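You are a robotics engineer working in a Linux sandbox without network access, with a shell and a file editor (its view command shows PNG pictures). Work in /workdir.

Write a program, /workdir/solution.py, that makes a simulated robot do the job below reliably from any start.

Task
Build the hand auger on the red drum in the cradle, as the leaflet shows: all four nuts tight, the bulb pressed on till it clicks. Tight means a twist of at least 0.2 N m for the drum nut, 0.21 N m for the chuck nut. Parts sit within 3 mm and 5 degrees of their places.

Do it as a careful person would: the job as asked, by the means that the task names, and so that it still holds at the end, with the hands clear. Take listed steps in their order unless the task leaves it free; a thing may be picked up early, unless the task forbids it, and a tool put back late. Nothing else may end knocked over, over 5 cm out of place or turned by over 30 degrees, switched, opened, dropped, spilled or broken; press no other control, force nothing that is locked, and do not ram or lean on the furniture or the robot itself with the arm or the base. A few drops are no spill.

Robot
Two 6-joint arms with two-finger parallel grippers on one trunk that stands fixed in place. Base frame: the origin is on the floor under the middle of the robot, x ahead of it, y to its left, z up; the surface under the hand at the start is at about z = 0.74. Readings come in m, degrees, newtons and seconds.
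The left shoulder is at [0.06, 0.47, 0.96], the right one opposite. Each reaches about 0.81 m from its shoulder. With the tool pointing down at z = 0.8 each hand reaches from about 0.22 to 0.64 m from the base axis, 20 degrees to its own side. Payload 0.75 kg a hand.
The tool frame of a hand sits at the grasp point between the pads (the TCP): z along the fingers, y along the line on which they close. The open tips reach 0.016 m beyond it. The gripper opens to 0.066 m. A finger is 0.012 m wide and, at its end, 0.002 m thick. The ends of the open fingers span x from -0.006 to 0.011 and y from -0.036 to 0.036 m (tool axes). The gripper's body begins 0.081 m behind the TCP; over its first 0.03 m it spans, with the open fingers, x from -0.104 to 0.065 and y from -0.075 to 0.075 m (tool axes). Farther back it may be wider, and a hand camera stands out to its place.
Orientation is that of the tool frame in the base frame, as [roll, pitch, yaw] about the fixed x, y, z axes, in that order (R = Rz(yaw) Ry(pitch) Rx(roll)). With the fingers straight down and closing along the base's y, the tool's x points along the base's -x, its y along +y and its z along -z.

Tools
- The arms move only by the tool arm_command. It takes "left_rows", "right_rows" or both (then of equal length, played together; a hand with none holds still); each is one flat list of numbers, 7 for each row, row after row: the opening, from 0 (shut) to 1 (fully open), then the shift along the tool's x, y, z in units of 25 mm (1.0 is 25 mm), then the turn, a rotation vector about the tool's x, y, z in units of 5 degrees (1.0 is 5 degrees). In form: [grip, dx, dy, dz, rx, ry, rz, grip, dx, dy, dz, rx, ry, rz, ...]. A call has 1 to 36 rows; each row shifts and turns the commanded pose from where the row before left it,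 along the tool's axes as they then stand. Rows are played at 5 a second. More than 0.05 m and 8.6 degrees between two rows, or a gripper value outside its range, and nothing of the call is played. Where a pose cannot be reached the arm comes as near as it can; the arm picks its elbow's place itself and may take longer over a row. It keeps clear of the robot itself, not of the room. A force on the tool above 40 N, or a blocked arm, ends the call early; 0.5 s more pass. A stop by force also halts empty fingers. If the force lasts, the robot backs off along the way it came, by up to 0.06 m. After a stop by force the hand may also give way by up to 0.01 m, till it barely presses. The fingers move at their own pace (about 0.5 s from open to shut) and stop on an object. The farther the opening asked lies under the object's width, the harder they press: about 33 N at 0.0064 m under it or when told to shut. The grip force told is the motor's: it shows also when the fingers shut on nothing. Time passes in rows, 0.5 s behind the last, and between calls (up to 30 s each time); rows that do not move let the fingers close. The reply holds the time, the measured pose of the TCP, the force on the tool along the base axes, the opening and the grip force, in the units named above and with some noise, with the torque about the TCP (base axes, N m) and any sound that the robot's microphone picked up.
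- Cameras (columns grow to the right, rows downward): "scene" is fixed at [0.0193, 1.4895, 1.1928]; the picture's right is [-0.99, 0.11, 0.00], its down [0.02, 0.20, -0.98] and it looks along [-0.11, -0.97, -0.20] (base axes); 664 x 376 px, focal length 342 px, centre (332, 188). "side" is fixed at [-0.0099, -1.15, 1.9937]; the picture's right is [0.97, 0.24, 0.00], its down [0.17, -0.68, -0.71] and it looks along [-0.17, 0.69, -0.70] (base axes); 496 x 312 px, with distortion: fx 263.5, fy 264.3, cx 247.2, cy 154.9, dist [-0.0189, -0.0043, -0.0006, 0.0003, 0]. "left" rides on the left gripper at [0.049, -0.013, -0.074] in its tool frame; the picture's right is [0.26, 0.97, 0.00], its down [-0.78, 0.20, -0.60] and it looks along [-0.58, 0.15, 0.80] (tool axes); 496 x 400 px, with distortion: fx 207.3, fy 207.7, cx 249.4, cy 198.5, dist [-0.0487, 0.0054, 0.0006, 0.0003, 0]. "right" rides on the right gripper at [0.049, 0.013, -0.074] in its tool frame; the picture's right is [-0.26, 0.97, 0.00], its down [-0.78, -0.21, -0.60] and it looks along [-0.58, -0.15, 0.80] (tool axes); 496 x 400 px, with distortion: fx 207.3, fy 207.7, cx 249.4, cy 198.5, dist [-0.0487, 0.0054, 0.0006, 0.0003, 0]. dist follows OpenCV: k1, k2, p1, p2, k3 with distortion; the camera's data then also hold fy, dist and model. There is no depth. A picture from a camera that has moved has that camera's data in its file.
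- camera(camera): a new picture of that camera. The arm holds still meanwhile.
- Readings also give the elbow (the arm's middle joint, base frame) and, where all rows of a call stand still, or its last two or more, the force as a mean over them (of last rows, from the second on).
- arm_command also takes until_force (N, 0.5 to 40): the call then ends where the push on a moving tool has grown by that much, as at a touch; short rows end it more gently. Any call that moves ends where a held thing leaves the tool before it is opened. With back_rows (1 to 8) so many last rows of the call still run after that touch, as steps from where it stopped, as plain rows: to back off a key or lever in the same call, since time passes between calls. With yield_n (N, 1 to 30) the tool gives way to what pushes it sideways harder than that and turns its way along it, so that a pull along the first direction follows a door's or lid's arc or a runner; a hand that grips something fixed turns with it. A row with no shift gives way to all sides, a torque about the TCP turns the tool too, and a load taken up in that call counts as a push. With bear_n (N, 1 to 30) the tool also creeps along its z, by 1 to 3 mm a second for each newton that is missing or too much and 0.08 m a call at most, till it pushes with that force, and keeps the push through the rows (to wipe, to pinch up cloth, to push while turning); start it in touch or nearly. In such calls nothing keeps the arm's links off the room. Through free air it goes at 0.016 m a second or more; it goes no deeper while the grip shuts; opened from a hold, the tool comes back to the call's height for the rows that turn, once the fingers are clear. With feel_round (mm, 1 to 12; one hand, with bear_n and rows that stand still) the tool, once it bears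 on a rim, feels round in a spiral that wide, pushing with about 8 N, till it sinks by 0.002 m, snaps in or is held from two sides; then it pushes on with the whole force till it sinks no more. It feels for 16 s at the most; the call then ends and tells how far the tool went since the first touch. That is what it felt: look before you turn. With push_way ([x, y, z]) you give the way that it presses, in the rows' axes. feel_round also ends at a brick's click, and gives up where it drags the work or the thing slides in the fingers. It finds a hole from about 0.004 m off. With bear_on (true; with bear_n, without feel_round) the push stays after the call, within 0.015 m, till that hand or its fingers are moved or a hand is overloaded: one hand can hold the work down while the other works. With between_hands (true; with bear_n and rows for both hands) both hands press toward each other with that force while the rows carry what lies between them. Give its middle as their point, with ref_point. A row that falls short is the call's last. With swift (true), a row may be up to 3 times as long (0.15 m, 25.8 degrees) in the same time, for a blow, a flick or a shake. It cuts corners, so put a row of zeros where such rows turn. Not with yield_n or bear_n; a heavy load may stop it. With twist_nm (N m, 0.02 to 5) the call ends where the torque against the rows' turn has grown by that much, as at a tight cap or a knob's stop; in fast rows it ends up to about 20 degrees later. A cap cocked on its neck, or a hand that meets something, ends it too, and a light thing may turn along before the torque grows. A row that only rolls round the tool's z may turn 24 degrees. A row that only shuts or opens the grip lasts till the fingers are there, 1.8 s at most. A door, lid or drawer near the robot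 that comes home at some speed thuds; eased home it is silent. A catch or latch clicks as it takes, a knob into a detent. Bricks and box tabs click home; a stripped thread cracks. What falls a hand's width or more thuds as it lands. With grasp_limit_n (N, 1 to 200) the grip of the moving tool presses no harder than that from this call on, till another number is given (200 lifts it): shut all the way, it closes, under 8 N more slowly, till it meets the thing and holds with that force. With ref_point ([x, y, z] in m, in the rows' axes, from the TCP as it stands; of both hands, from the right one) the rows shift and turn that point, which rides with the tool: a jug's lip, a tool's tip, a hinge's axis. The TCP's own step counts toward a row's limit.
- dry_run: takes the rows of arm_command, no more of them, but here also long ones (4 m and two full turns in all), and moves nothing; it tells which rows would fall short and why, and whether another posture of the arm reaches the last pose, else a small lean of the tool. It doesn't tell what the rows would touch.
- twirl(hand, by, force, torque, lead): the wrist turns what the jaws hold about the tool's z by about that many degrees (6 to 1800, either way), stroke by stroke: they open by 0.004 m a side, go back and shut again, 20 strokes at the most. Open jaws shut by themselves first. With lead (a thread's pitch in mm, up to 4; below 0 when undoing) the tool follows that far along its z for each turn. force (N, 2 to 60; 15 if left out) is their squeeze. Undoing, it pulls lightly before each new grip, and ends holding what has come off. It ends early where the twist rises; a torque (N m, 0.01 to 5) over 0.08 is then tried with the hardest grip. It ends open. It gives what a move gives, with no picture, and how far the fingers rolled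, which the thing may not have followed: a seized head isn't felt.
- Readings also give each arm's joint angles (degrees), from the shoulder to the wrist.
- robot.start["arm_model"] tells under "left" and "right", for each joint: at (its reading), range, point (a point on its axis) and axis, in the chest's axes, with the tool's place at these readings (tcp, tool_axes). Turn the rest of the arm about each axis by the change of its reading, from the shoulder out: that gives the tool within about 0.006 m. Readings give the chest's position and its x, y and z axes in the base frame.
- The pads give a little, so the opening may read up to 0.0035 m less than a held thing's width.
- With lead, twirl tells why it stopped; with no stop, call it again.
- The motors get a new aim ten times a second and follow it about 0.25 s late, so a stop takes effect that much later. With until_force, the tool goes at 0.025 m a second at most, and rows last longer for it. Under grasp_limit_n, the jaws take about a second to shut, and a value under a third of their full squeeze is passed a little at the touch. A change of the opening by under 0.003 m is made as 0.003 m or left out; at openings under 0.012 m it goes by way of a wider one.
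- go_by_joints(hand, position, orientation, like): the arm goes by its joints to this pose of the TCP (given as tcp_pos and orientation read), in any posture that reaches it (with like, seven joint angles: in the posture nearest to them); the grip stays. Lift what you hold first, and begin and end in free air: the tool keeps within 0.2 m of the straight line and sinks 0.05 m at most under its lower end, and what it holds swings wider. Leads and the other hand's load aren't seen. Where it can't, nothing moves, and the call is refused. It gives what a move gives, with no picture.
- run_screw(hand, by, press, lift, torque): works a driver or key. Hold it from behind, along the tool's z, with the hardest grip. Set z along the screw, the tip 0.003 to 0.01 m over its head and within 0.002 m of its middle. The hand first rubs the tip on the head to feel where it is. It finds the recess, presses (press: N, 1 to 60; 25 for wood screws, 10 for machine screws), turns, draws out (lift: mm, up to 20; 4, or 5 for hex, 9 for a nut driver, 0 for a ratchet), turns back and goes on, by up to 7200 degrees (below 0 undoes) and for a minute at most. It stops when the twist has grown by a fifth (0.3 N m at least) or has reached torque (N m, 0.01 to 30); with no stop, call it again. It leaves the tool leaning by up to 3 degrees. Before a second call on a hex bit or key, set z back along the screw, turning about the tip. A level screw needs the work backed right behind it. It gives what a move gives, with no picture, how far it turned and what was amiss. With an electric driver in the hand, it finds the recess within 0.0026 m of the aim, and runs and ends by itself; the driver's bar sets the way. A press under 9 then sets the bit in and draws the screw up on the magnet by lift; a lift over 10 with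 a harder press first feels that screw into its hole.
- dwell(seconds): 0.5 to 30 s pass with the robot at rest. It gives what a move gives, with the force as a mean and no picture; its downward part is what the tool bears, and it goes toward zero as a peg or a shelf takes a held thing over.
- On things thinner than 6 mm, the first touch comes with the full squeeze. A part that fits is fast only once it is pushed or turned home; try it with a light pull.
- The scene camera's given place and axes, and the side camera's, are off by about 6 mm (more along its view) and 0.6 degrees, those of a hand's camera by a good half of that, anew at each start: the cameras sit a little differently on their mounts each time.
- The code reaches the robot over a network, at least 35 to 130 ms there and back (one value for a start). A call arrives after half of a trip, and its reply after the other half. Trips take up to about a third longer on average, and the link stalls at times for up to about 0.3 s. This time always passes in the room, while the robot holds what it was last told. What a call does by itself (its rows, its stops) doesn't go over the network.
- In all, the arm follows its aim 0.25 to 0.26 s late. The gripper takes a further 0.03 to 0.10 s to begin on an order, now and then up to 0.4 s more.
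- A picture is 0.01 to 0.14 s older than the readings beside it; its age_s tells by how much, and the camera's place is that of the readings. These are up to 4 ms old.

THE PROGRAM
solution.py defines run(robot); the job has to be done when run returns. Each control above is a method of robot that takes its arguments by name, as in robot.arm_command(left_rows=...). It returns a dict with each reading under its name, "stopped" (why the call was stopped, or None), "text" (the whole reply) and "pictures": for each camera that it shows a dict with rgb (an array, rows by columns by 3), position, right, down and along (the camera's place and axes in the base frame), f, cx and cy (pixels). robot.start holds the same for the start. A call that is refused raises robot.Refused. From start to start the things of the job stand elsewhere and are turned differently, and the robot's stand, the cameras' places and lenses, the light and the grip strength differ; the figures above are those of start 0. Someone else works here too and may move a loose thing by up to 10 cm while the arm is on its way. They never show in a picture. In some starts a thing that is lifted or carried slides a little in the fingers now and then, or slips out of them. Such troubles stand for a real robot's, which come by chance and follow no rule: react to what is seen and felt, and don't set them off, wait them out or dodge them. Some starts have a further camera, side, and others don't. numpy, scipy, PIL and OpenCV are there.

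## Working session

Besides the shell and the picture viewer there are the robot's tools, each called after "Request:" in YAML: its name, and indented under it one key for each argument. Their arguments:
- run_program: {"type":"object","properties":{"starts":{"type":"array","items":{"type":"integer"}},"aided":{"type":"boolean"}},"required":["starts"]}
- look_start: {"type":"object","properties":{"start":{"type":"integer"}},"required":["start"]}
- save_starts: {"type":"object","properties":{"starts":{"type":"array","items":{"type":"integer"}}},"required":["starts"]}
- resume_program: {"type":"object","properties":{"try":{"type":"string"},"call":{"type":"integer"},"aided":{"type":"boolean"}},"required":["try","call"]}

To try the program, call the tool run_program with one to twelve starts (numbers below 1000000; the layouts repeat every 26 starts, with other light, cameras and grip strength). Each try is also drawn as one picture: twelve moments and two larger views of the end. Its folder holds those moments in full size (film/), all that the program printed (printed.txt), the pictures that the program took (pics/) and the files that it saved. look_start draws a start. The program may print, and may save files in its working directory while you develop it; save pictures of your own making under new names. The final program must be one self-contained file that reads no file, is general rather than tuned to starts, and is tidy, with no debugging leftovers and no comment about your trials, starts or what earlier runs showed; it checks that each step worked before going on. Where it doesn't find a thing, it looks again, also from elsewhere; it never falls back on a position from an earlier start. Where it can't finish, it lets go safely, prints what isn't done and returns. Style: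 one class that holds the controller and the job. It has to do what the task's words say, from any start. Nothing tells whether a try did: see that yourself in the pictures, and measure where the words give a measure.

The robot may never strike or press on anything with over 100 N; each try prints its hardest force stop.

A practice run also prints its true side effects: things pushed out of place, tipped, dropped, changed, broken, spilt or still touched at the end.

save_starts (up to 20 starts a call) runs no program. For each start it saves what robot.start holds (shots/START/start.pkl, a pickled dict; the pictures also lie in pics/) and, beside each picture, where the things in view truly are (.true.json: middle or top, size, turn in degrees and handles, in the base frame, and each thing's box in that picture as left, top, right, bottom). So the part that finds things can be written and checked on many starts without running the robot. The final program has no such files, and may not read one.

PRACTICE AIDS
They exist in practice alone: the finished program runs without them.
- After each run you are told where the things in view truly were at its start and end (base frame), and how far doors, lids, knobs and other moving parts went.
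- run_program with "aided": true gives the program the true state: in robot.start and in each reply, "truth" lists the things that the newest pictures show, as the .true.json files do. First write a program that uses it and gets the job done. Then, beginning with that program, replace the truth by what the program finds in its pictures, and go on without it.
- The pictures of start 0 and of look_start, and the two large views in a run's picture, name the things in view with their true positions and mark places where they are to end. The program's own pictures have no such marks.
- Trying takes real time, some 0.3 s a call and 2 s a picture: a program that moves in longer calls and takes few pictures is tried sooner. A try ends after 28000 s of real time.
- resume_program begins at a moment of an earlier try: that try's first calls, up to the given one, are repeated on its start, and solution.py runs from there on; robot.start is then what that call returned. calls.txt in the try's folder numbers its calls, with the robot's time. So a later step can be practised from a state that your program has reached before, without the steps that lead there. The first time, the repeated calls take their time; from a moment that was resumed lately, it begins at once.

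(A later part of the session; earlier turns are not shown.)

```bash
cd /workdir; ls; ls dev tmp | head -150; wc -l dev/*.py; cat dev/mk.sh
```

```text
dev
old
pics
runs
shots
solution.py
start0
tmp
dev:
__pycache__
base.py
dbg.py
e1.py
e10.py
e11.py
e12.py
e13.py
e14.py
e15.py
e16.py
e2.py
e3.py
e4.py
e5.py
e6.py
e7.py
e8.py
e9.py
full.py
geo.py
hand.py
harness.py
harness_old.py
job_0.py
job_1.py
job_2.py
job_3.py
job_4.py
job_5.py
kin.py
lib.py
mk.sh
scan.py
shapefit.py
shapes.py
sight.py
space.py
t1.py

tmp:
A.npy
a.png
a.py
a1.py
a2.py
a3.py
a4.py
a5.py
all.txt
b.png
bf.py
bv.py
bv2.py
c10.py
c11.py
c12.py
c13.py
c14.py
c8.py
c9.py
cand0.pkl
cand1.pkl
cand10.pkl
cand11.pkl
cand12.pkl
cand13.pkl
cand14.pkl
cand15.pkl
cand16.pkl
cand17.pkl
cand18.pkl
cand19.pkl
cand2.pkl
cand20.pkl
cand21.pkl
cand22.pkl
cand23.pkl
cand24.pkl
cand25.pkl
cand3.pkl
cand4.pkl
cand5.pkl
cand6.pkl
cand7.pkl
cand8.pkl
cand9.pkl
cr.py
cr2.py
crop.py
crops.py
d1.py
d2.py
d3.py
d4.py
dbg1.py
dbg2.py
ditems.pkl
ditems2.pkl
dk.py
e.py
e_1.py
e_10.py
e_11.py
e_12.py
e_13.py
e_14.py
e_2.py
e_3.py
e_4.py
e_5.py
e_6.py
e_7.py
e_8.py
e_9.py
e_r.py
ed.py
f.sh
f1.py
f2.py
f3.py
f4.py
fa.txt
far.py
fb.txt
feas.py
feas2.py
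fl.py
fs.py
fs2.py
g.py
g1.py
g2.py
g3.py
g4.py
g5.py
gm.py
gm2.py
gm3.py
gm4.py
hg.py
id.py
j1.py
j2.py
jd.pkl
jq.py
k.py
lay.py
lg.py
    74 dev/base.py
    34 dev/dbg.py
    27 dev/e1.py
    17 dev/e10.py
    18 dev/e11.py
     8 dev/e12.py
    26 dev/e13.py
    54 dev/e14.py
     2 dev/e15.py
    24 dev/e16.py
    18 dev/e2.py
    16 dev/e3.py
    15 dev/e4.py
    20 dev/e5.py
    29 dev/e6.py
     9 dev/e7.py
    21 dev/e8.py
    20 dev/e9.py
  2209 dev/full.py
   316 dev/geo.py
   100 dev/hand.py
   127 dev/harness.py
   211 dev/harness_old.py
   342 dev/job_0.py
   304 dev/job_1.py
   271 dev/job_2.py
   172 dev/job_3.py
   114 dev/job_4.py
    73 dev/job_5.py
    85 dev/kin.py
   933 dev/lib.py
   243 dev/scan.py
    45 dev/shapefit.py
   125 dev/shapes.py
    29 dev/sight.py
    35 dev/space.py
    59 dev/t1.py
  6225 total
#!/bin/sh
cd /workdir/dev
cat geo.py kin.py hand.py space.py shapes.py sight.py scan.py > lib.py
cat lib.py job_*.py > full.py
if [ -n "$1" ]; then cat full.py harness.py $1 > ../solution.py; fi
```

```bash
cd /workdir/dev; cat job_0.py
```

```text
# ---------------------------------------------------------------- the job

OFFSET_SPREAD = np.array([1.5, 1.5, 2, 3, 3, 3, 0.006, 0.006, 0.006, 0.25, 0.25, 0.25])
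CLEARLY = 0.48
SEARCH = np.array([(0, 0, 0), (0, 0, 0), (1.2, 0, 0), (-1.2, 0, 0), (0, 0.8, 0), (0, -0.8, 0), (2.3, 0, 0), (-2.3, 0, 0), (0, 0, 0)]) * MM
GAUGING = ([(0, 20, 0), (25, 35, 20), (-25, 35, -20), (0, 5, 0)],
           [(0, 25, 0), (0, 10, 40), (35, 35, 0), (45, 55, 15), (0, 55, 0), (-45, 55, -15), (-35, 35, 0), (0, 15, -45)])


class Trouble(Exception):
    """A step that did not work out."""


class Job:
    """The controller of the two arms and the steps of building the auger."""

    def __init__(self, robot):
        self.robot = robot
        self.arms = [Bag(name=name, side=side, shoulder=np.array([0.06, 0.47 * side, 0.96]), grip=1.0, way=np.zeros(6),
                         offsets=np.zeros(12), held=None, parked=False) for name, side in (('left', 1), ('right', -1))]
        self.parts = [Bag(kind=step.kind, step=step, place=None, seat=None) for step in STEPS]
        self.drum = Bag(kind=DRUM, place=None, seat=np.eye(4))
        self.sightings, self.decoys, self.table, self.boards, self.thuds = [], [], None, None, 0
        self.clutter = np.minimum(bare_space(), GRID[2] - np.float32(TABLE + COIL.posts[:, 4].max()))
        self.sense(robot.start)
        for arm in self.arms:
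            self.reckon(arm)
            arm.mount = inverse(forward(arm, arm.q)) @ make_view(robot.start['pictures'][arm.name]).pose

    # ------------------------------------------------------------ moving

    def sense(self, reply):
        self.reply, self.thuds = reply, self.thuds + ('thud' in reply['text'])
        for arm in self.arms:
            rotation = Rotation.from_euler('xyz', reply[arm.name + '_orientation'], degrees=True).as_matrix()
            arm.q = backward(arm, pose(reply[arm.name + '_tcp_pos'], rotation))
            arm.opening = reply[arm.name + '_opening']

    @staticmethod
    def tool(arm, q=None, offsets=None):
        """Where the tool truly is at some joint readings, by default the present ones."""
        offsets = arm.offsets if offsets is None else offsets
        return pose(offsets[6:9]) @ forward(arm, (arm.q if q is None else q) + offsets[:6])

    def eye(self, arm, q=None, offsets=None):
        offsets = arm.offsets if offsets is None else offsets
        return self.tool(arm, q, offsets) @ pose(rotation=spin(offsets[9:])) @ arm.mount

    @staticmethod
    def joints(arm, tool, slack=0.005, bend=0.0):
        """The joint readings that put the tool at a pose, or None; it is drawn in by some slack where reach or a least bend demands."""
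        inward = unit((arm.shoulder - tool[:3, 3]) * [1, 1, 0])
        for back in slack * np.linspace(0, 1, 15) ** 2:
            q = backward(arm, pose(back * inward - arm.offsets[6:9]) @ tool) - arm.offsets[:6]
            if (LOWEST < q).all() and (q < HIGHEST).all() and q[2] > bend:
                return q
        return None

    @staticmethod
    def lead(arm, q, way, push=0.0):
        """How far the joints' aims must lie beyond their places, against weight and friction and to push with a force."""
        levers = np.degrees(jacobian(arm, q)[:3])
        load = levers.T @ (UP * (arm.held.kind.weight if arm.held else 0) + push)
        return levers[2] * SAG + (load + way * np.maximum(FRICTION + 0.2 * load * np.sign(levers[2]), 0)) / STIFFNESS

    def reckon(self, arm):
        """Finds the joints' aims from the motors' torques, after a call that has moved them by itself."""
        force, torque = (np.array(self.reply[arm.name + name]) for name in ('_force', '_ft_torque'))
        slope = jacobian(arm, arm.q, (0, 0, -HAND))
        torques = -np.r_[np.degrees(slope[:3, :3]).T @ force, slope[3:, 3:].T @ torque]
        arm.aim = arm.q + np.degrees(jacobian(arm, arm.q)[2]) * SAG + (torques - IDLE_TORQUE) / STIFFNESS
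        arm.way = np.zeros(6)

    def play(self, arm, aims, **options):
        """Sends aims for the joints as rows; tells whether all of them were played."""
        rows, last = [], arm.aim
        for aim in aims:
            distance, angle = apart(forward(arm, last), forward(arm, aim))
            stages = np.linspace(last, aim, int(max(distance / 0.04, angle / 7.5)) + 2)
            for a, b in zip(stages, stages[1:]):
                step = inverse(forward(arm, a)) @ forward(arm, b)
                rows.append([arm.grip, *step[:3, 3] / 0.025, *spin_of(step[:3, :3]) / 5])
            last = aim
        arm.aim = last
        for first in range(0, len(rows), 36):
            flat = [float(value) for row in rows[first:first + 36] for value in row]
            self.sense(self.robot.arm_command(**{arm.name + '_rows': flat}, **options))
            if self.reply['stopped']:
                self.reckon(arm)
            if arm.held and (arm.opening < 0.5 * arm.held.hold.width or 'left the tool' in (self.reply['stopped'] or '')):
                thing, arm.held = arm.held, None
                thing.place = None
                raise Trouble(f'the {thing.kind.name} slipped out of the fingers')
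            if self.reply['stopped']:
                return False
        return True

    def drive(self, arm, steps, rest=0, **options):
        """Plays steps of joint readings and pushes; a row before each turning back takes up the big joints' friction."""
        aims, last = [], arm.q
        for q, push in steps:
            if q is None:
                raise Trouble('a way is out of reach')
            if abs(q - last).max() > 1e-6:
                way = np.tanh((q - last) / ONSET)
                if abs(way - arm.way)[1:3].max() > 0.6:
                    aims.append(last + self.lead(arm, last, way, push))
                arm.way = way
            aims.append(q + self.lead(arm, q, arm.way, push))
            last = q
        return self.play(arm, aims + aims[-1:] * rest, **options)

    def follow(self, arm, path, pace=0.03, rest=1, gain=0.7):
        """Leads the arm through joint readings, by pace metres a row at the most."""
        stages = [arm.q]
        for q in path:
            if q is None:
                raise Trouble('a way is out of reach')
            distance, angle = apart(forward(arm, stages[-1]), forward(arm, q))
            count = int(max(distance / pace, angle / 6.5, abs(q - stages[-1]).max() / 6.5)) + 1
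            stages += list(np.linspace(stages[-1], q, count + 1)[1:])
        done = self.drive(arm, [(q, 0.0) for q in stages[1:]], rest)
        if done:
            self.rebase(arm, stages[-1], gain)
        return done

    @staticmethod
    def rebase(arm, q, gain):
        """Puts part of the joints' distance from q down to their aims not being where they were thought to be."""
        arm.aim = arm.aim + gain * (arm.q - q)

    def straight(self, arm, start, end, step=0.02):
        """Joint readings along a straight line of the tool."""
        distance, angle = apart(start, end)
        count = int(max(distance / step, angle / 6)) + 1
        return [self.joints(arm, between(start, end, (k + 1) / count)) for k in range(count)]

    def line(self, arm, tool, pace=0.02):
        return self.follow(arm, self.straight(arm, self.tool(arm), tool, pace), 1.1 * pace)

    def lift(self, arm, rise, pace=0.012):
        """Takes the tool straight up, drawn in as far as reach demands."""
        path = [self.joints(arm, pose(UP * z) @ self.tool(arm), 0.05, min(arm.q[2] - 6, 30))
                for z in np.linspace(0, rise, 2 + int(rise / pace))[1:]]
        self.follow(arm, [q for q in path if q is not None], 1.1 * pace)

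    def miss(self, arm, tool, point):
        """The shift of a point of the tool, and the turn, that lead to a pose."""
        now = self.tool(arm)
        return np.r_[carry(tool, point) - carry(now, point), spin_of(tool[:3, :3] @ now[:3, :3].T)]

    def trim(self, arm, tool, point, upright=0.3, turning=(0.5, 0.5, 0.5), push=0.0):
        """One fine move toward a pose; the shoulder, whose friction is large, turns back only where it must."""
        weights = np.r_[1 / MM, 1 / MM, upright / MM, turning]
        slope, miss = jacobian(arm, arm.q + arm.offsets[:6], point) * weights[:, None], self.miss(arm, tool, point) * weights
        step, spared = (np.linalg.solve(slope.T @ slope + np.diag(reluctance), slope.T @ miss)
                        for reluctance in ([0.1] * 6, [0.1, 1e6, 0.1, 0.1, 0.1, 0.1]))
        way = np.tanh(step / ONSET)
        if step[1] * arm.way[1] <= 0 and np.linalg.norm(miss - slope @ spared) < 1:
            step, way = spared, np.tanh(spared / ONSET)
            way[1] = 0.5 * np.sign(arm.way[1])
        q, arm.way = arm.q + step, way
        self.play(arm, [q + self.lead(arm, q, way, push)] * 2)
        return q

    def settle(self, arm, tool, point=PAD, across=0.5 * MM, along=1.5 * MM, tries=5, **options):
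        """Corrects the arm in free air till a point of the tool is at its place; tells how far off it is sideways."""
        for attempt in range(tries):
            self.rebase(arm, self.trim(arm, tool, point, 0.7 * across / along, **options), 0.4)
            miss = self.miss(arm, tool, point)
            if np.hypot(*miss[:2]) < across and abs(miss[2]) < along:
                break
        return np.hypot(*miss[:2])

    def set_grip(self, arm, opening, rows=2):
        """Opens or shuts the fingers to a width in metres; with no rows, that happens in the next move."""
        arm.grip = float(np.clip(opening / OPENING, 0, 1))
        self.play(arm, [arm.aim] * rows)

    # ------------------------------------------------------------ keeping clear

    @property
    def things(self):
        """The drum and the parts whose places are known."""
        return [thing for thing in (self.drum, *self.parts) if thing.place is not None]

    def space(self, but=(), hand=None):
        """A grid of distances from the clutter, from the known things but some, and from a hand."""
        space = self.clutter.copy()
        for thing in self.things:
            if not any(thing is spared for spared in (*but, *(arm.held for arm in self.arms))):
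                stamp(space, posts_of(thing.kind, thing.place))
        if hand and not hand.parked:
            stamp(space, [(x, y, radius, 0, z + radius)
                          for (x, y, z), radius in zip(carry(self.tool(hand), HAND_BALLS[:, :3]), HAND_BALLS[:, 3])])
        return space

    def other(self, arm):
        return self.arms[arm.side > 0]

    def room(self, arm, tools, body, space):
        """How clear some points of the tool, and the forearm, are at each of some poses."""
        swings = np.nan_to_num(backward(arm, pose(-arm.offsets[6:9]) @ tools)[:, :2])
        elbows = arm.shoulder + Rotation.from_euler('ZY', swings, degrees=True).apply(UPPER_ARM)
        forearms = np.linspace(elbows, tools[:, :3, 3] - HAND * tools[:, :3, 2], 15, axis=1)
        return np.minimum(clearance(space, tools, body), gaps(space, forearms).min(1) - FOREARM_RADIUS)

    @staticmethod
    def body(arm):
        """Points on the hand and on what it holds, in the tool's frame."""
        if not arm.held:
            return hand_points(arm.side, max(arm.opening, arm.grip * OPENING))
        return np.vstack([hand_points(arm.side, arm.opening), carry(arm.held.grasp, post_points(arm.held.kind.posts))])

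    def leg(self, arm, start, end):
        """Joint readings on the way between two others; on it, the wrist keeps what is held from tipping."""
        path = np.linspace(start, end, 2 + int((abs(end - start) / [2.5, 2.5, 2.5, 5, 5, 6]).max()))
        if arm.held:
            level, ups = path.copy(), unit(np.linspace(self.tool(arm, start)[2, :3], self.tool(arm, end)[2, :3], len(path)))
            for q, up in zip(level[1:-1], ups[1:]):
                _, wrist, _, tool = chain(arm, q + arm.offsets[:6])
                rotation = righting(tool[:3, :3] @ up) @ tool[:3, :3]
                q[3:] = np.clip(backward(arm, pose(wrist + HAND * rotation[:, 2], rotation)) - arm.offsets[:6], LOWEST + 4, HIGHEST - 2)[3:]
            path = level if abs(np.diff(level, axis=0)).max() < 60 else path
        return list(path[1:])

    def route(self, arm, goal):
        """Joint readings along the lowest clear way to a pose, or along the least tight one."""
        ends, body, space = np.array([self.tool(arm), goal]), self.body(arm), self.space(hand=self.other(arm))
        rooms, best, last = self.room(arm, ends, body, space), (np.inf, None), self.joints(arm, goal)
        for height in np.r_[0, np.arange(ends[:, 2, 3].min() + 0.03, 1.25, 0.03)]:
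            corners = [self.joints(arm, pose(UP * (height - end[2, 3])) @ end, 0.2, min(q[2] - 3, 45))
                       for end, q in zip(ends, (arm.q, last)) if end[2, 3] < height]
            corners = [arm.q] + [q for q in corners if q is not None] + [last]
            path = [q for a, b in zip(corners, corners[1:]) for q in self.leg(arm, a, b)]
            tools = np.array([self.tool(arm, q) for q in path])
            away = tools[:, None, :3, 3] - ends[:, :3, 3]
            need = np.minimum((rooms - MM + 0.2 * np.linalg.norm(away, axis=2)).min(1), 0.025)
            floor = np.minimum(TABLE - 0.02 + 1.5 * np.linalg.norm(away[..., :2], axis=2).min(1), 0.83)
            lowest = (tools[:, 2, :3] @ body.T).min(1) + tools[:, 2, 3]
            short = np.maximum(need - self.room(arm, tools, body, space), floor - lowest).max()
            if short < best[0]:
                best = short, path if arm.held else corners[1:]
            if short <= 0:
                break
        return best[1]

    def travel(self, arm, goal, pace=0.035, alone=True):
        """Takes the tool to a pose; unless it is to stay, the other arm first gets out of the way."""
        if self.joints(arm, goal) is None:
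            raise Trouble('a place is out of reach')
        if alone:
            self.park(self.other(arm))
        arm.parked = False
        for slower in (1, 1.5, 2, 2, 3, 3):
            if self.follow(arm, self.route(arm, goal), pace / slower) and apart(self.tool(arm), goal)[0] < 0.02:
                return
        raise Trouble('the arm does not get where it should')

    def park(self, arm):
        if not arm.parked:
            self.travel(arm, pose([0.3, 0.47 * arm.side, 1.05], attitude(0, 0)), alone=False)
            arm.parked = True

    # ------------------------------------------------------------ looking

    def look(self, arm):
        view = make_view(self.robot.camera(camera=arm.name)['pictures'][arm.name])
        view.arm, view.q, view.opening, view.pose = arm, arm.q, arm.opening, self.eye(arm)
        view.mount = inverse(self.tool(arm)) @ view.pose
        view.screens = list(zip(FINGERS, finger_places(arm.mount, arm.opening)))
        return view

    def gauge_camera(self, arm):
        """Finds how the camera sits on the hand, from the fingers seen against the wall."""
        best = 0.0, arm.mount
        for azimuth, tilt in ((0, 70), (-25, 60), (15, 45)):
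            self.travel(arm, pose([0.45, 0.3 * arm.side, 1.1], attitude(azimuth * arm.side, tilt)))
            views = []
            for opening in (OPENING, 0.033, 0.016):
                self.set_grip(arm, opening)
                views.append(self.look(arm))
            self.set_grip(arm, OPENING)
            mount, score = fit_mount(views, arm.mount)
            best = max(best, (score, mount), key=lambda pair: pair[0])
            if score > 0.85:
                break
        arm.mount = best[1]

    def vantage(self, arm, target, swing, tilt, roll, spot, space):
        """A clear tool pose that has a target at a spot of the tool's frame, or farther along the camera's ray through it."""
        rotation, body = attitude(heading(target - arm.shoulder) + swing, tilt, roll), hand_points(arm.side, OPENING)
        for farther in np.arange(1, 2.5, 0.1):
            tool = pose(target - rotation @ (arm.mount[:3, 3] + farther * (spot - arm.mount[:3, 3])), rotation)
            q = self.joints(arm, tool)
            if q is not None and 28 < q[2] < 135 and self.room(arm, tool[None], body, space)[0] > 0.02:
                return tool
        return None

    def look_from(self, arm, tool):
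        """A picture from a pose, with the fingers open."""
        self.set_grip(arm, OPENING, 0)
        self.travel(arm, tool)
        return self.look(arm)

    def sight_drum(self, view, reach, yaws):
        """Adds a view of the drum to the sightings; tells whether it shows the drum well."""
        found = sight(view, DRUM.shape, inverse(self.eye(view.arm, view.q)) @ self.drum.place, reach, yaws)
        if found.score < 0.55:
            return False
        noise = 4 * found.covariance + np.diag(np.array([0.3 * MM] * 3 + [0.1] * 3) ** 2)
        self.sightings.append(Bag(arm=view.arm, q=view.q, place=found.place, weight=np.linalg.inv(np.linalg.cholesky(noise))))
        self.reconcile()
        return True

    def reconcile(self):
        """Finds the joints' offsets and the drum's place that best explain all sightings of the drum."""
        def misfit(x):
            drum = pose(x[24:27], turn('z', x[27]))
            rows = [x[:24] / np.tile(OFFSET_SPREAD, 2), [(x[26] - RIM) / 0.002]]
            for seen in self.sightings:
                place = inverse(self.eye(seen.arm, seen.q, x[:12] if seen.arm.side > 0 else x[12:24])) @ drum
                change = cv2.Rodrigues(place[:3, :3] @ seen.place[:3, :3].T)[0].ravel()
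                rows.append(seen.weight @ np.r_[(place - seen.place)[:3, 3], np.degrees(change)])
            return np.concatenate(rows)

        start = np.r_[self.arms[0].offsets, self.arms[1].offsets, self.drum.place[:3, 3], heading(self.drum.place[:3, 0])]
        scale = np.r_[OFFSET_SPREAD, OFFSET_SPREAD, 0.006, 0.006, 0.006, 2]
        x = least_squares(misfit, start, x_scale=scale, loss='soft_l1', f_scale=2, max_nfev=8).x
        self.arms[0].offsets, self.arms[1].offsets, self.drum.place = x[:12], x[12:24], pose(x[24:27], turn('z', x[27]))

    def gauge_arm(self, arm, ways):
        """Looks at the drum in some ways (swing, tilt, roll), to learn how the arm's readings are off."""
        space = self.space()
        for way in ways:
            tools = (self.vantage(arm, self.drum.place[:3, 3], *way, np.array([x, 0, 0.14]), space) for x in (0.005, -0.045, -0.1))
            tool = next((tool for tool in tools if tool is not None), None)
            if tool is not None:
                rough = sum(seen.arm is arm for seen in self.sightings) < 3
                self.sight_drum(self.look_from(arm, tool), 40 if rough else 15, range(-12, 13, 4) if rough else (-4, 0, 4))
```

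```bash
cd /workdir/dev; cat job_1.py
```

```text
    # ------------------------------------------------------------ choosing grasps

    def stance(self, arm, paths, opening, space, tips=0.5 * MM, weight=0.0, push=0.0):
        """The cost of taking the tool through each of some rows of poses; it is endless where that cannot be done."""
        tools, points = paths.reshape(-1, 4, 4), hand_points(arm.side, opening)
        strains = strain(backward(arm, pose(-arm.offsets[6:9]) @ tools) - arm.offsets[:6], weight, push)
        costs, tip = strains.reshape(paths.shape[:2]).max(1), points[:, 2] >= -0.005
        for part, least, enough, price in ((points[~tip][::30], 2.5 * MM, 0, 0), (points[tip], tips, 0.004, 100),
                                           (points[~tip], 2.5 * MM, 0.014, 130)):
            some = np.flatnonzero(costs < np.inf)
            if len(some):
                room = self.room(arm, paths[some].reshape(-1, 4, 4), part, space).reshape(len(some), -1).min(1)
                costs[some] += np.where(room < least, np.inf, price * np.maximum(enough - room, 0))
        return costs

    def grasp_costs(self, arm, way, places, wanted, space, margin=MARGIN):
        """The cost of each wanted grasp, by tilt and azimuth in the part's frame, for holding a part at all of some places."""
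        wanted = wanted & way.clear & (abs((places[0] @ way.tools)[..., 2, 1]) < 0.2)
        costs = np.full(wanted.shape, np.inf)
        costs[wanted] = self.stance(arm, np.array(places) @ way.tools[wanted][:, None], way.width + margin, space, weight=way.weight)
        return costs

    def table_costs(self, way, place, wanted, space):
        """The grasp costs of both arms for a part on the table."""
        places = [pose(UP * rise) @ place for rise in (0, HOVER / 2, HOVER)]
        return np.array([self.grasp_costs(arm, way, places, mask, space) for arm, mask in zip(self.arms, wanted)])

    def least_cost(self, thing, place, space):
        """The cost of the best grasp of any sort for a part on the table."""
        return min(self.table_costs(way, place, USUAL | (not upright(place)), space).min() for way in thing.kind.holds)

    def best_move(self, thing, way, starts, ends, target):
        """The cheapest arm and grasp for taking a part to a target, given the grasp costs at both ends."""
        later = (ends[:, :, None, :] + target.spin_cost(AZIMUTHS[None, :] - AZIMUTHS[:, None])).min(3)
        costs = starts + later + abs(TILTS - thing.kind.tilt)[:, None] / 30
        side, i, k = np.unravel_index(costs.argmin(), costs.shape)
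        return Bag(cost=costs.min(), arm=self.arms[side], way=way, grasp=way.tools[i, k], target=target)

    def plan(self, thing, goal, direct=True):
        """The best next move that takes a part toward a goal: straight there, or to a better place on the table."""
        holds, space = thing.kind.holds, self.space([thing])
        ends = np.array([self.grasp_costs(arm, holds[0], goal.places, USUAL[0], space, 0.004) for arm in self.arms])
        for graze in (0, 0.002):
            starts = [self.table_costs(way, thing.place, [True, True], space + np.float32(graze)) for way in holds]
            if np.min(starts) < np.inf:
                break
        best = self.best_move(thing, holds[0], starts[0], ends if direct else ends + np.inf, goal)
        for place in self.resting_places(thing, space) if best.cost > 4.5 and np.min(starts) < np.inf else ():
            rest = self.goal(thing, place, 0.0, HOVER)
            onward = self.best_move(thing, holds[0], self.table_costs(holds[0], place, USUAL | (not upright(place)), space), ends, goal)
            for way, start in zip(holds, starts):
                wanted = (start < np.inf).any(2, keepdims=True)
                move = self.best_move(thing, way, start, self.table_costs(way, place, wanted, space), rest)
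                move.cost += min(onward.cost, 30) + 2 + (way is not holds[0]) + bool(way.aside)
                best = min(best, move, key=lambda option: option.cost)
            if best.cost < np.min(starts) + 5.5:
                break
        return best

    @staticmethod
    def goal(thing, place, low, high):
        """A place for a part, reached from between two heights above it, with the cost of its being turned there."""
        period = (thing.kind.period or 5) if upright(place) else 360
        return Bag(place=place, places=[pose(UP * rise) @ place for rise in (low, high)],
                   spin_cost=lambda turned: np.where(abs(wrap(turned, period)) < 2.5, 0.0, np.inf))

    def resting_places(self, thing, space):
        """Clear places on the table where both hands get at a part, the best first."""
        radius = thing.kind.posts[0, 2]
        inland = (distance_transform_edt(self.table) * GRID_STEP > radius + 0.03) & (SPOTS[..., 0] > 0.28)
        spots = SPOTS[::5, ::5][inland[::5, ::5]] + UP * TABLE
        room = gaps(space, spots) - radius
        far = np.max([np.linalg.norm((spots - arm.shoulder)[:, :2], axis=1) for arm in self.arms], 0)
        chosen = []
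        for k in np.argsort(10 * np.maximum(far, 0.52) - 30 * room):
            if room[k] > 0.022 and far[k] < 0.75 and len(chosen) < 4 and all(np.linalg.norm(spots[k] - other) > 0.05 for other in chosen):
                chosen.append(spots[k])
        yaws = (-60, 120, -30, 150, 60, -120, 0, 180, 90, -90) if thing.kind.period == 360 else (0,)
        places = [pose(spot, turn('z', yaw)) for spot in chosen for yaw in yaws]
        if not upright(thing.place):
            places += [pose(spot + UP * radius, turn('z', yaw) @ turn('y', 90)) for spot in chosen[:2] for yaw in (140, -40, -140)]
        return [place for place in places if gaps(space, carry(place, post_points(thing.kind.posts))).min() > 0.011]

    # ------------------------------------------------------------ handling parts

    @staticmethod
    def confirm(thing, views, reach, least):
        """Fits a part's place to the views of the hand that is about to grip it; tells whether the last one shows it there."""
        found = refine(thing.kind, thing.place, views, reach)
        if found.scores[-1] > least:
            thing.place = found.place
        return found.scores[-1] > least

    @staticmethod
    def regrasped(thing, change):
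        """The motion, in the tool's frame, of a held part that shifts and turns between the pads."""
        pivot = pose(thing.hold.pad)
        return nudged(pivot, change) @ inverse(pivot)

    @staticmethod
    def slip(thing, one, other):
        """How far two grasps of a part differ; a degree counts as half a millimetre."""
        return np.linalg.norm(carry(other @ inverse(one), thing.hold.pad) - thing.hold.pad) + apart(one, other)[1] * 0.5 * MM

    def fit_grasp(self, arm, shots):
        """Fits how the held part sits in the fingers, also where it has slid, swung or spun in them; tells how far it has.

        Each shot is a view, the tool's pose in its camera's frame, and what else may hide the part there.
        """
        thing, down = arm.held, -self.tool(arm)[2, :3] * [1, 0, 1]

        def items(grasp):
            return [(view, thing.kind.shape, eye @ grasp, screens) for view, eye, screens in shots]

        def promise(grasp):
            return np.mean([edge_score(item[0], contour(*item, 4)) for item in items(grasp)]) - 5 * self.slip(thing, thing.taken, grasp)

        def fitted(grasp):
            found = fit(lambda x: items(self.regrasped(thing, x) @ grasp),
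                        [1.5 * MM, 0.5 * MM, 1.5 * MM, 0.7, 1.5, 0.7], (5, 4, 3, 2, 1.5, 1.5))
            grasp = self.regrasped(thing, found.x) @ grasp
            return Bag(score=max(found.scores), grasp=grasp, merit=found.score - 5 * self.slip(thing, thing.taken, grasp))

        def bettered(best, guesses, gain):
            other = max(map(fitted, sorted(guesses, key=promise)[-3:]), key=lambda found: found.merit)
            return other if other.merit > best.merit + gain and other.score > CLEARLY else best

        best = fitted(thing.grasp)
        if best.score < 0.75 and not thing.kind.period:
            best = bettered(best, [self.regrasped(thing, np.r_[0, 0, 0, tip * np.cross(down, [0, 1, 0]) + [0, swing, 0]]) @ best.grasp
                                   for tip, swing in product(range(-16, 17, 4), range(-12, 13, 4))], 0.1)
        if best.score < 0.7:
            best = bettered(best, [self.regrasped(thing, np.r_[down * slide * MM, 0, swing, 0]) @ thing.grasp
                                   for slide, swing in product(range(-20, 21, 2), range(-24, 25, 4))], 0.08)
        if thing.kind.period:
            best = bettered(best, [best.grasp @ pose(rotation=turn('z', yaw)) for yaw in np.arange(-15, 16, 1.5)], 0.01)
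        moved, thing.grasp, thing.score = self.slip(thing, thing.grasp, best.grasp), best.grasp, best.score
        return moved

    def gauge_grasp(self, arm):
        view = self.look(arm)
        return self.fit_grasp(arm, [(view, inverse(view.mount), view.screens)])

    def pick(self, thing, move, least):
        """Grips a part and lifts it; tells whether it was still where it had been seen, by some least score of its edges."""
        arm, way, grasp = move.arm, move.way, move.grasp
        self.park(self.other(arm))
        self.set_grip(arm, way.width + MARGIN, 0)
        self.travel(arm, pose(UP * HOVER) @ thing.place @ grasp)
        views = [self.look(arm)]
        if not self.confirm(thing, views, 0.007, least):
            return False
        self.line(arm, pose(UP * (0.008 if way.aside else 0.004)) @ thing.place @ grasp, 0.01)
        views.append(self.look(arm))
        if not self.confirm(thing, views, 0.003, least):
            self.lift(arm, HOVER)
            return False
        self.settle(arm, thing.place @ grasp, way.pad, MM, MM, 4)
        thing.hold, thing.grasp = way, inverse(self.tool(arm)) @ thing.place
        thing.grasp[1, 3] -= carry(thing.grasp @ grasp, way.pad)[1]
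        thing.taken = thing.grasp
        self.set_grip(arm, 0, 4)
        if abs(arm.opening - way.width + MM) < 0.004:
            arm.held = thing
        else:
            self.set_grip(arm, way.width + MARGIN)
        self.lift(arm, 0.03, 0.008)
        if arm.held and self.gauge_grasp(arm) > 0.01:
            self.put_back(arm)
        return bool(arm.held)

    def bring(self, arm, goal):
        """Carries the held part to above a goal, turned as suits the arm; tells by how much it is turned."""
        thing, turns = arm.held, pose(rotation=np.array([turn('z', azimuth) for azimuth in AZIMUTHS]))
        for _ in range(3):
            paths = np.array(goal.places) @ (turns @ inverse(thing.grasp))[:, None]
            costs = goal.spin_cost(AZIMUTHS) + self.stance(arm, paths, thing.hold.width + 0.004, self.space(), -2 * MM, thing.kind.weight)
            if costs.min() == np.inf:
                break
            self.travel(arm, paths[costs.argmin(), 1], 0.028)
            if self.gauge_grasp(arm) < 0.005:
                return turns[costs.argmin()]
        raise Trouble(f'the {thing.kind.name} sits badly in the fingers')

    def lower(self, arm, goal, point, stage=0.015):
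        """Lowers the tool upright onto a pose in stages; tells how far above it something stopped it."""
        above = -self.miss(arm, goal, point)[2]
        while above > MM:
            aim = above - stage if above > 1.3 * stage else 0
            path = self.straight(arm, pose(UP * above) @ goal, pose(UP * aim) @ goal, stage / 3)
            self.follow(arm, path, gain=0)
            start, above = above, -self.miss(arm, goal, point)[2]
            if aim == 0 or above - aim > max(4 * MM, 0.4 * (start - aim)):
                break
            self.rebase(arm, path[-1], 0.5)
        return above

    def release(self, arm, place, margin=0.008):
        """Lets go of the held part, which is now at a place, and lifts the hand off it."""
        thing, arm.held = arm.held, None
        thing.place = place
        self.drive(arm, [(arm.q, 0.0)])
        self.set_grip(arm, thing.hold.width + margin)
        self.lift(arm, 0.035)

    def stand(self, arm, place):
        """Lowers the held part onto the table, and lets go of it."""
        for _ in range(3):
            if self.lower(arm, pose(-UP * 0.007) @ place @ inverse(arm.held.grasp), arm.held.hold.pad, 0.012) < 0.016:
                break
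        self.release(arm, place)

    def set_down(self, arm, goal):
        self.stand(arm, goal.place @ self.bring(arm, goal))

    def put_back(self, arm, cost=lambda place: 0):
        """Stands the held part where it was taken from, or else in another clear place; costly places come last."""
        thing = arm.held
        for place in sorted([thing.place] + self.resting_places(thing, self.space()), key=cost):
            try:
                return self.set_down(arm, self.goal(thing, place, 0.0, HOVER))
            except Trouble:
                if not arm.held:
                    raise
        place = self.tool(arm) @ thing.grasp
        self.travel(arm, pose(thing.place[:3, 3] + UP * HOVER - place[:3, 3]) @ self.tool(arm), 0.028)
        return self.stand(arm, pose(thing.place[:3, 3], place[:3, :3]))

    def fetch(self, thing, goal, direct=True):
        """Gets a part into the fingers of an arm that can take it to a goal, by way of the table where it must.

        If it is not to go there directly, it is only moved to a better place.
        """
        for attempt in range(7):
            self.find(thing)
            move = self.plan(thing, goal, direct)
            if move.cost == np.inf and not direct:
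                break
            if move.cost == np.inf:
                self.rake_out(thing)
            elif self.pick(thing, move, 0.8 * thing.kind.least / (1 + attempt / 3)):
                if move.target is not goal:
                    self.set_down(move.arm, move.target)
                if move.target is goal or not direct:
                    return move.arm
        raise Trouble(f'the {thing.kind.name} could not be picked up')

    def plan_rake(self, thing, rake):
        """The cost of the best stroke of the pistol grip's handle that frees a part, the grip's places on it and the part's last."""
        space, best, ends = self.space([thing, rake]), (np.inf, [], None), {}
        *middle, radius, foot, _ = posts_of(thing.kind, thing.place)[0]
        start, body = np.array([*middle, min(foot, thing.place[2, 3])]), post_points(GRIP.posts)
        for arm, way, bend, face in product(self.arms, range(0, 360, 5), (0, -1.5, 1.5, -3, 3), RAKE_FACES):
            step, costs, places, room = pose([0.01, 0, 0], turn('z', bend)), np.where(USUAL[0], 0.0, np.inf), [], 0.008
            spot = pose(start, turn('z', way)) @ inverse(step)
            while len(places) < 18 and (len(places) < 2 or gaps(space, spot[:3, 3] + UP * 0.004) > radius - 0.005):
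                places.append(spot @ pose([-radius, 0, MM]) @ face)
                room = min(room, gaps(space, carry(places[-1], body)).min())
                costs = np.maximum(costs, self.grasp_costs(arm, GRIP.holds[0], places[-1:], (costs < np.inf) & (room > 0), space, 0.004))
                if costs.min() == np.inf:
                    break
                end, cell = pose(spot[:3, 3] - start) @ thing.place, tuple(spot[:2, 3].round(2))
                if cell not in ends:
                    ends[cell] = self.least_cost(thing, end, space)
                best = min(best, (ends[cell] + costs.min() - 200 * room, list(places), end), key=lambda stroke: stroke[0])
                spot = spot @ step
        return best

    def rake_out(self, thing):
        """Pushes a small part that the fingers cannot get at into the open, with the handle of the pistol grip."""
        rake = next(part for part in self.parts if part.kind is GRIP)
        cost, places, end = self.plan_rake(thing, rake) if rake.seat is None and thing.kind.bulk < GRIP.bulk else (np.inf, [], None)
        if cost == np.inf:
            raise Trouble(f'there is no way to grip the {thing.kind.name}')
        goal = self.goal(rake, places[0], 0.0, 0.03)
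        goal.places += places[1:]
        arm = self.fetch(rake, goal)
        self.bring(arm, goal)
        shift = pose((self.inspect(arm).site - self.drum.place)[:3, 3])
        tools = [shift @ place @ inverse(rake.grasp) for place in places]
        self.line(arm, pose(UP * 0.003) @ tools[0], 0.01)
        self.settle(arm, tools[0], carry(rake.grasp, [0.1, 0, 0]), MM, MM, 3)
        for tool in tools[1:] + tools[-3:0:-2] + [tools[0], pose(UP * 0.03) @ tools[0]]:
            self.line(arm, tool, 0.006)
        thing.place, space = end, self.space([thing])
        self.put_back(arm, lambda place: max(self.least_cost(thing, end, stamp(space.copy(), posts_of(GRIP, place))), 3))

    def hemmed_in(self, thing, earlier):
        """Whether a part will be hard to grip once some earlier ones are built in."""
        space = self.space([thing, *earlier])
        for part in earlier:
            stamp(space, posts_of(part.kind, self.drum.place @ part.step.seat))
        return self.table_costs(thing.kind.holds[0], thing.place, [True, True], space).min() > 4

    def gather(self):
        """Moves the small parts that will be hard to get at later to better places, as far as that can be done now."""
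        loose = [thing for thing in self.parts if thing.seat is None]
        for k, thing in enumerate(loose):
            if thing.kind.bulk < COIL.bulk and thing.place is not None and self.hemmed_in(thing, loose[:k]):
                try:
                    self.fetch(thing, self.target(thing), False)
                except Trouble:
                    self.recover()
```

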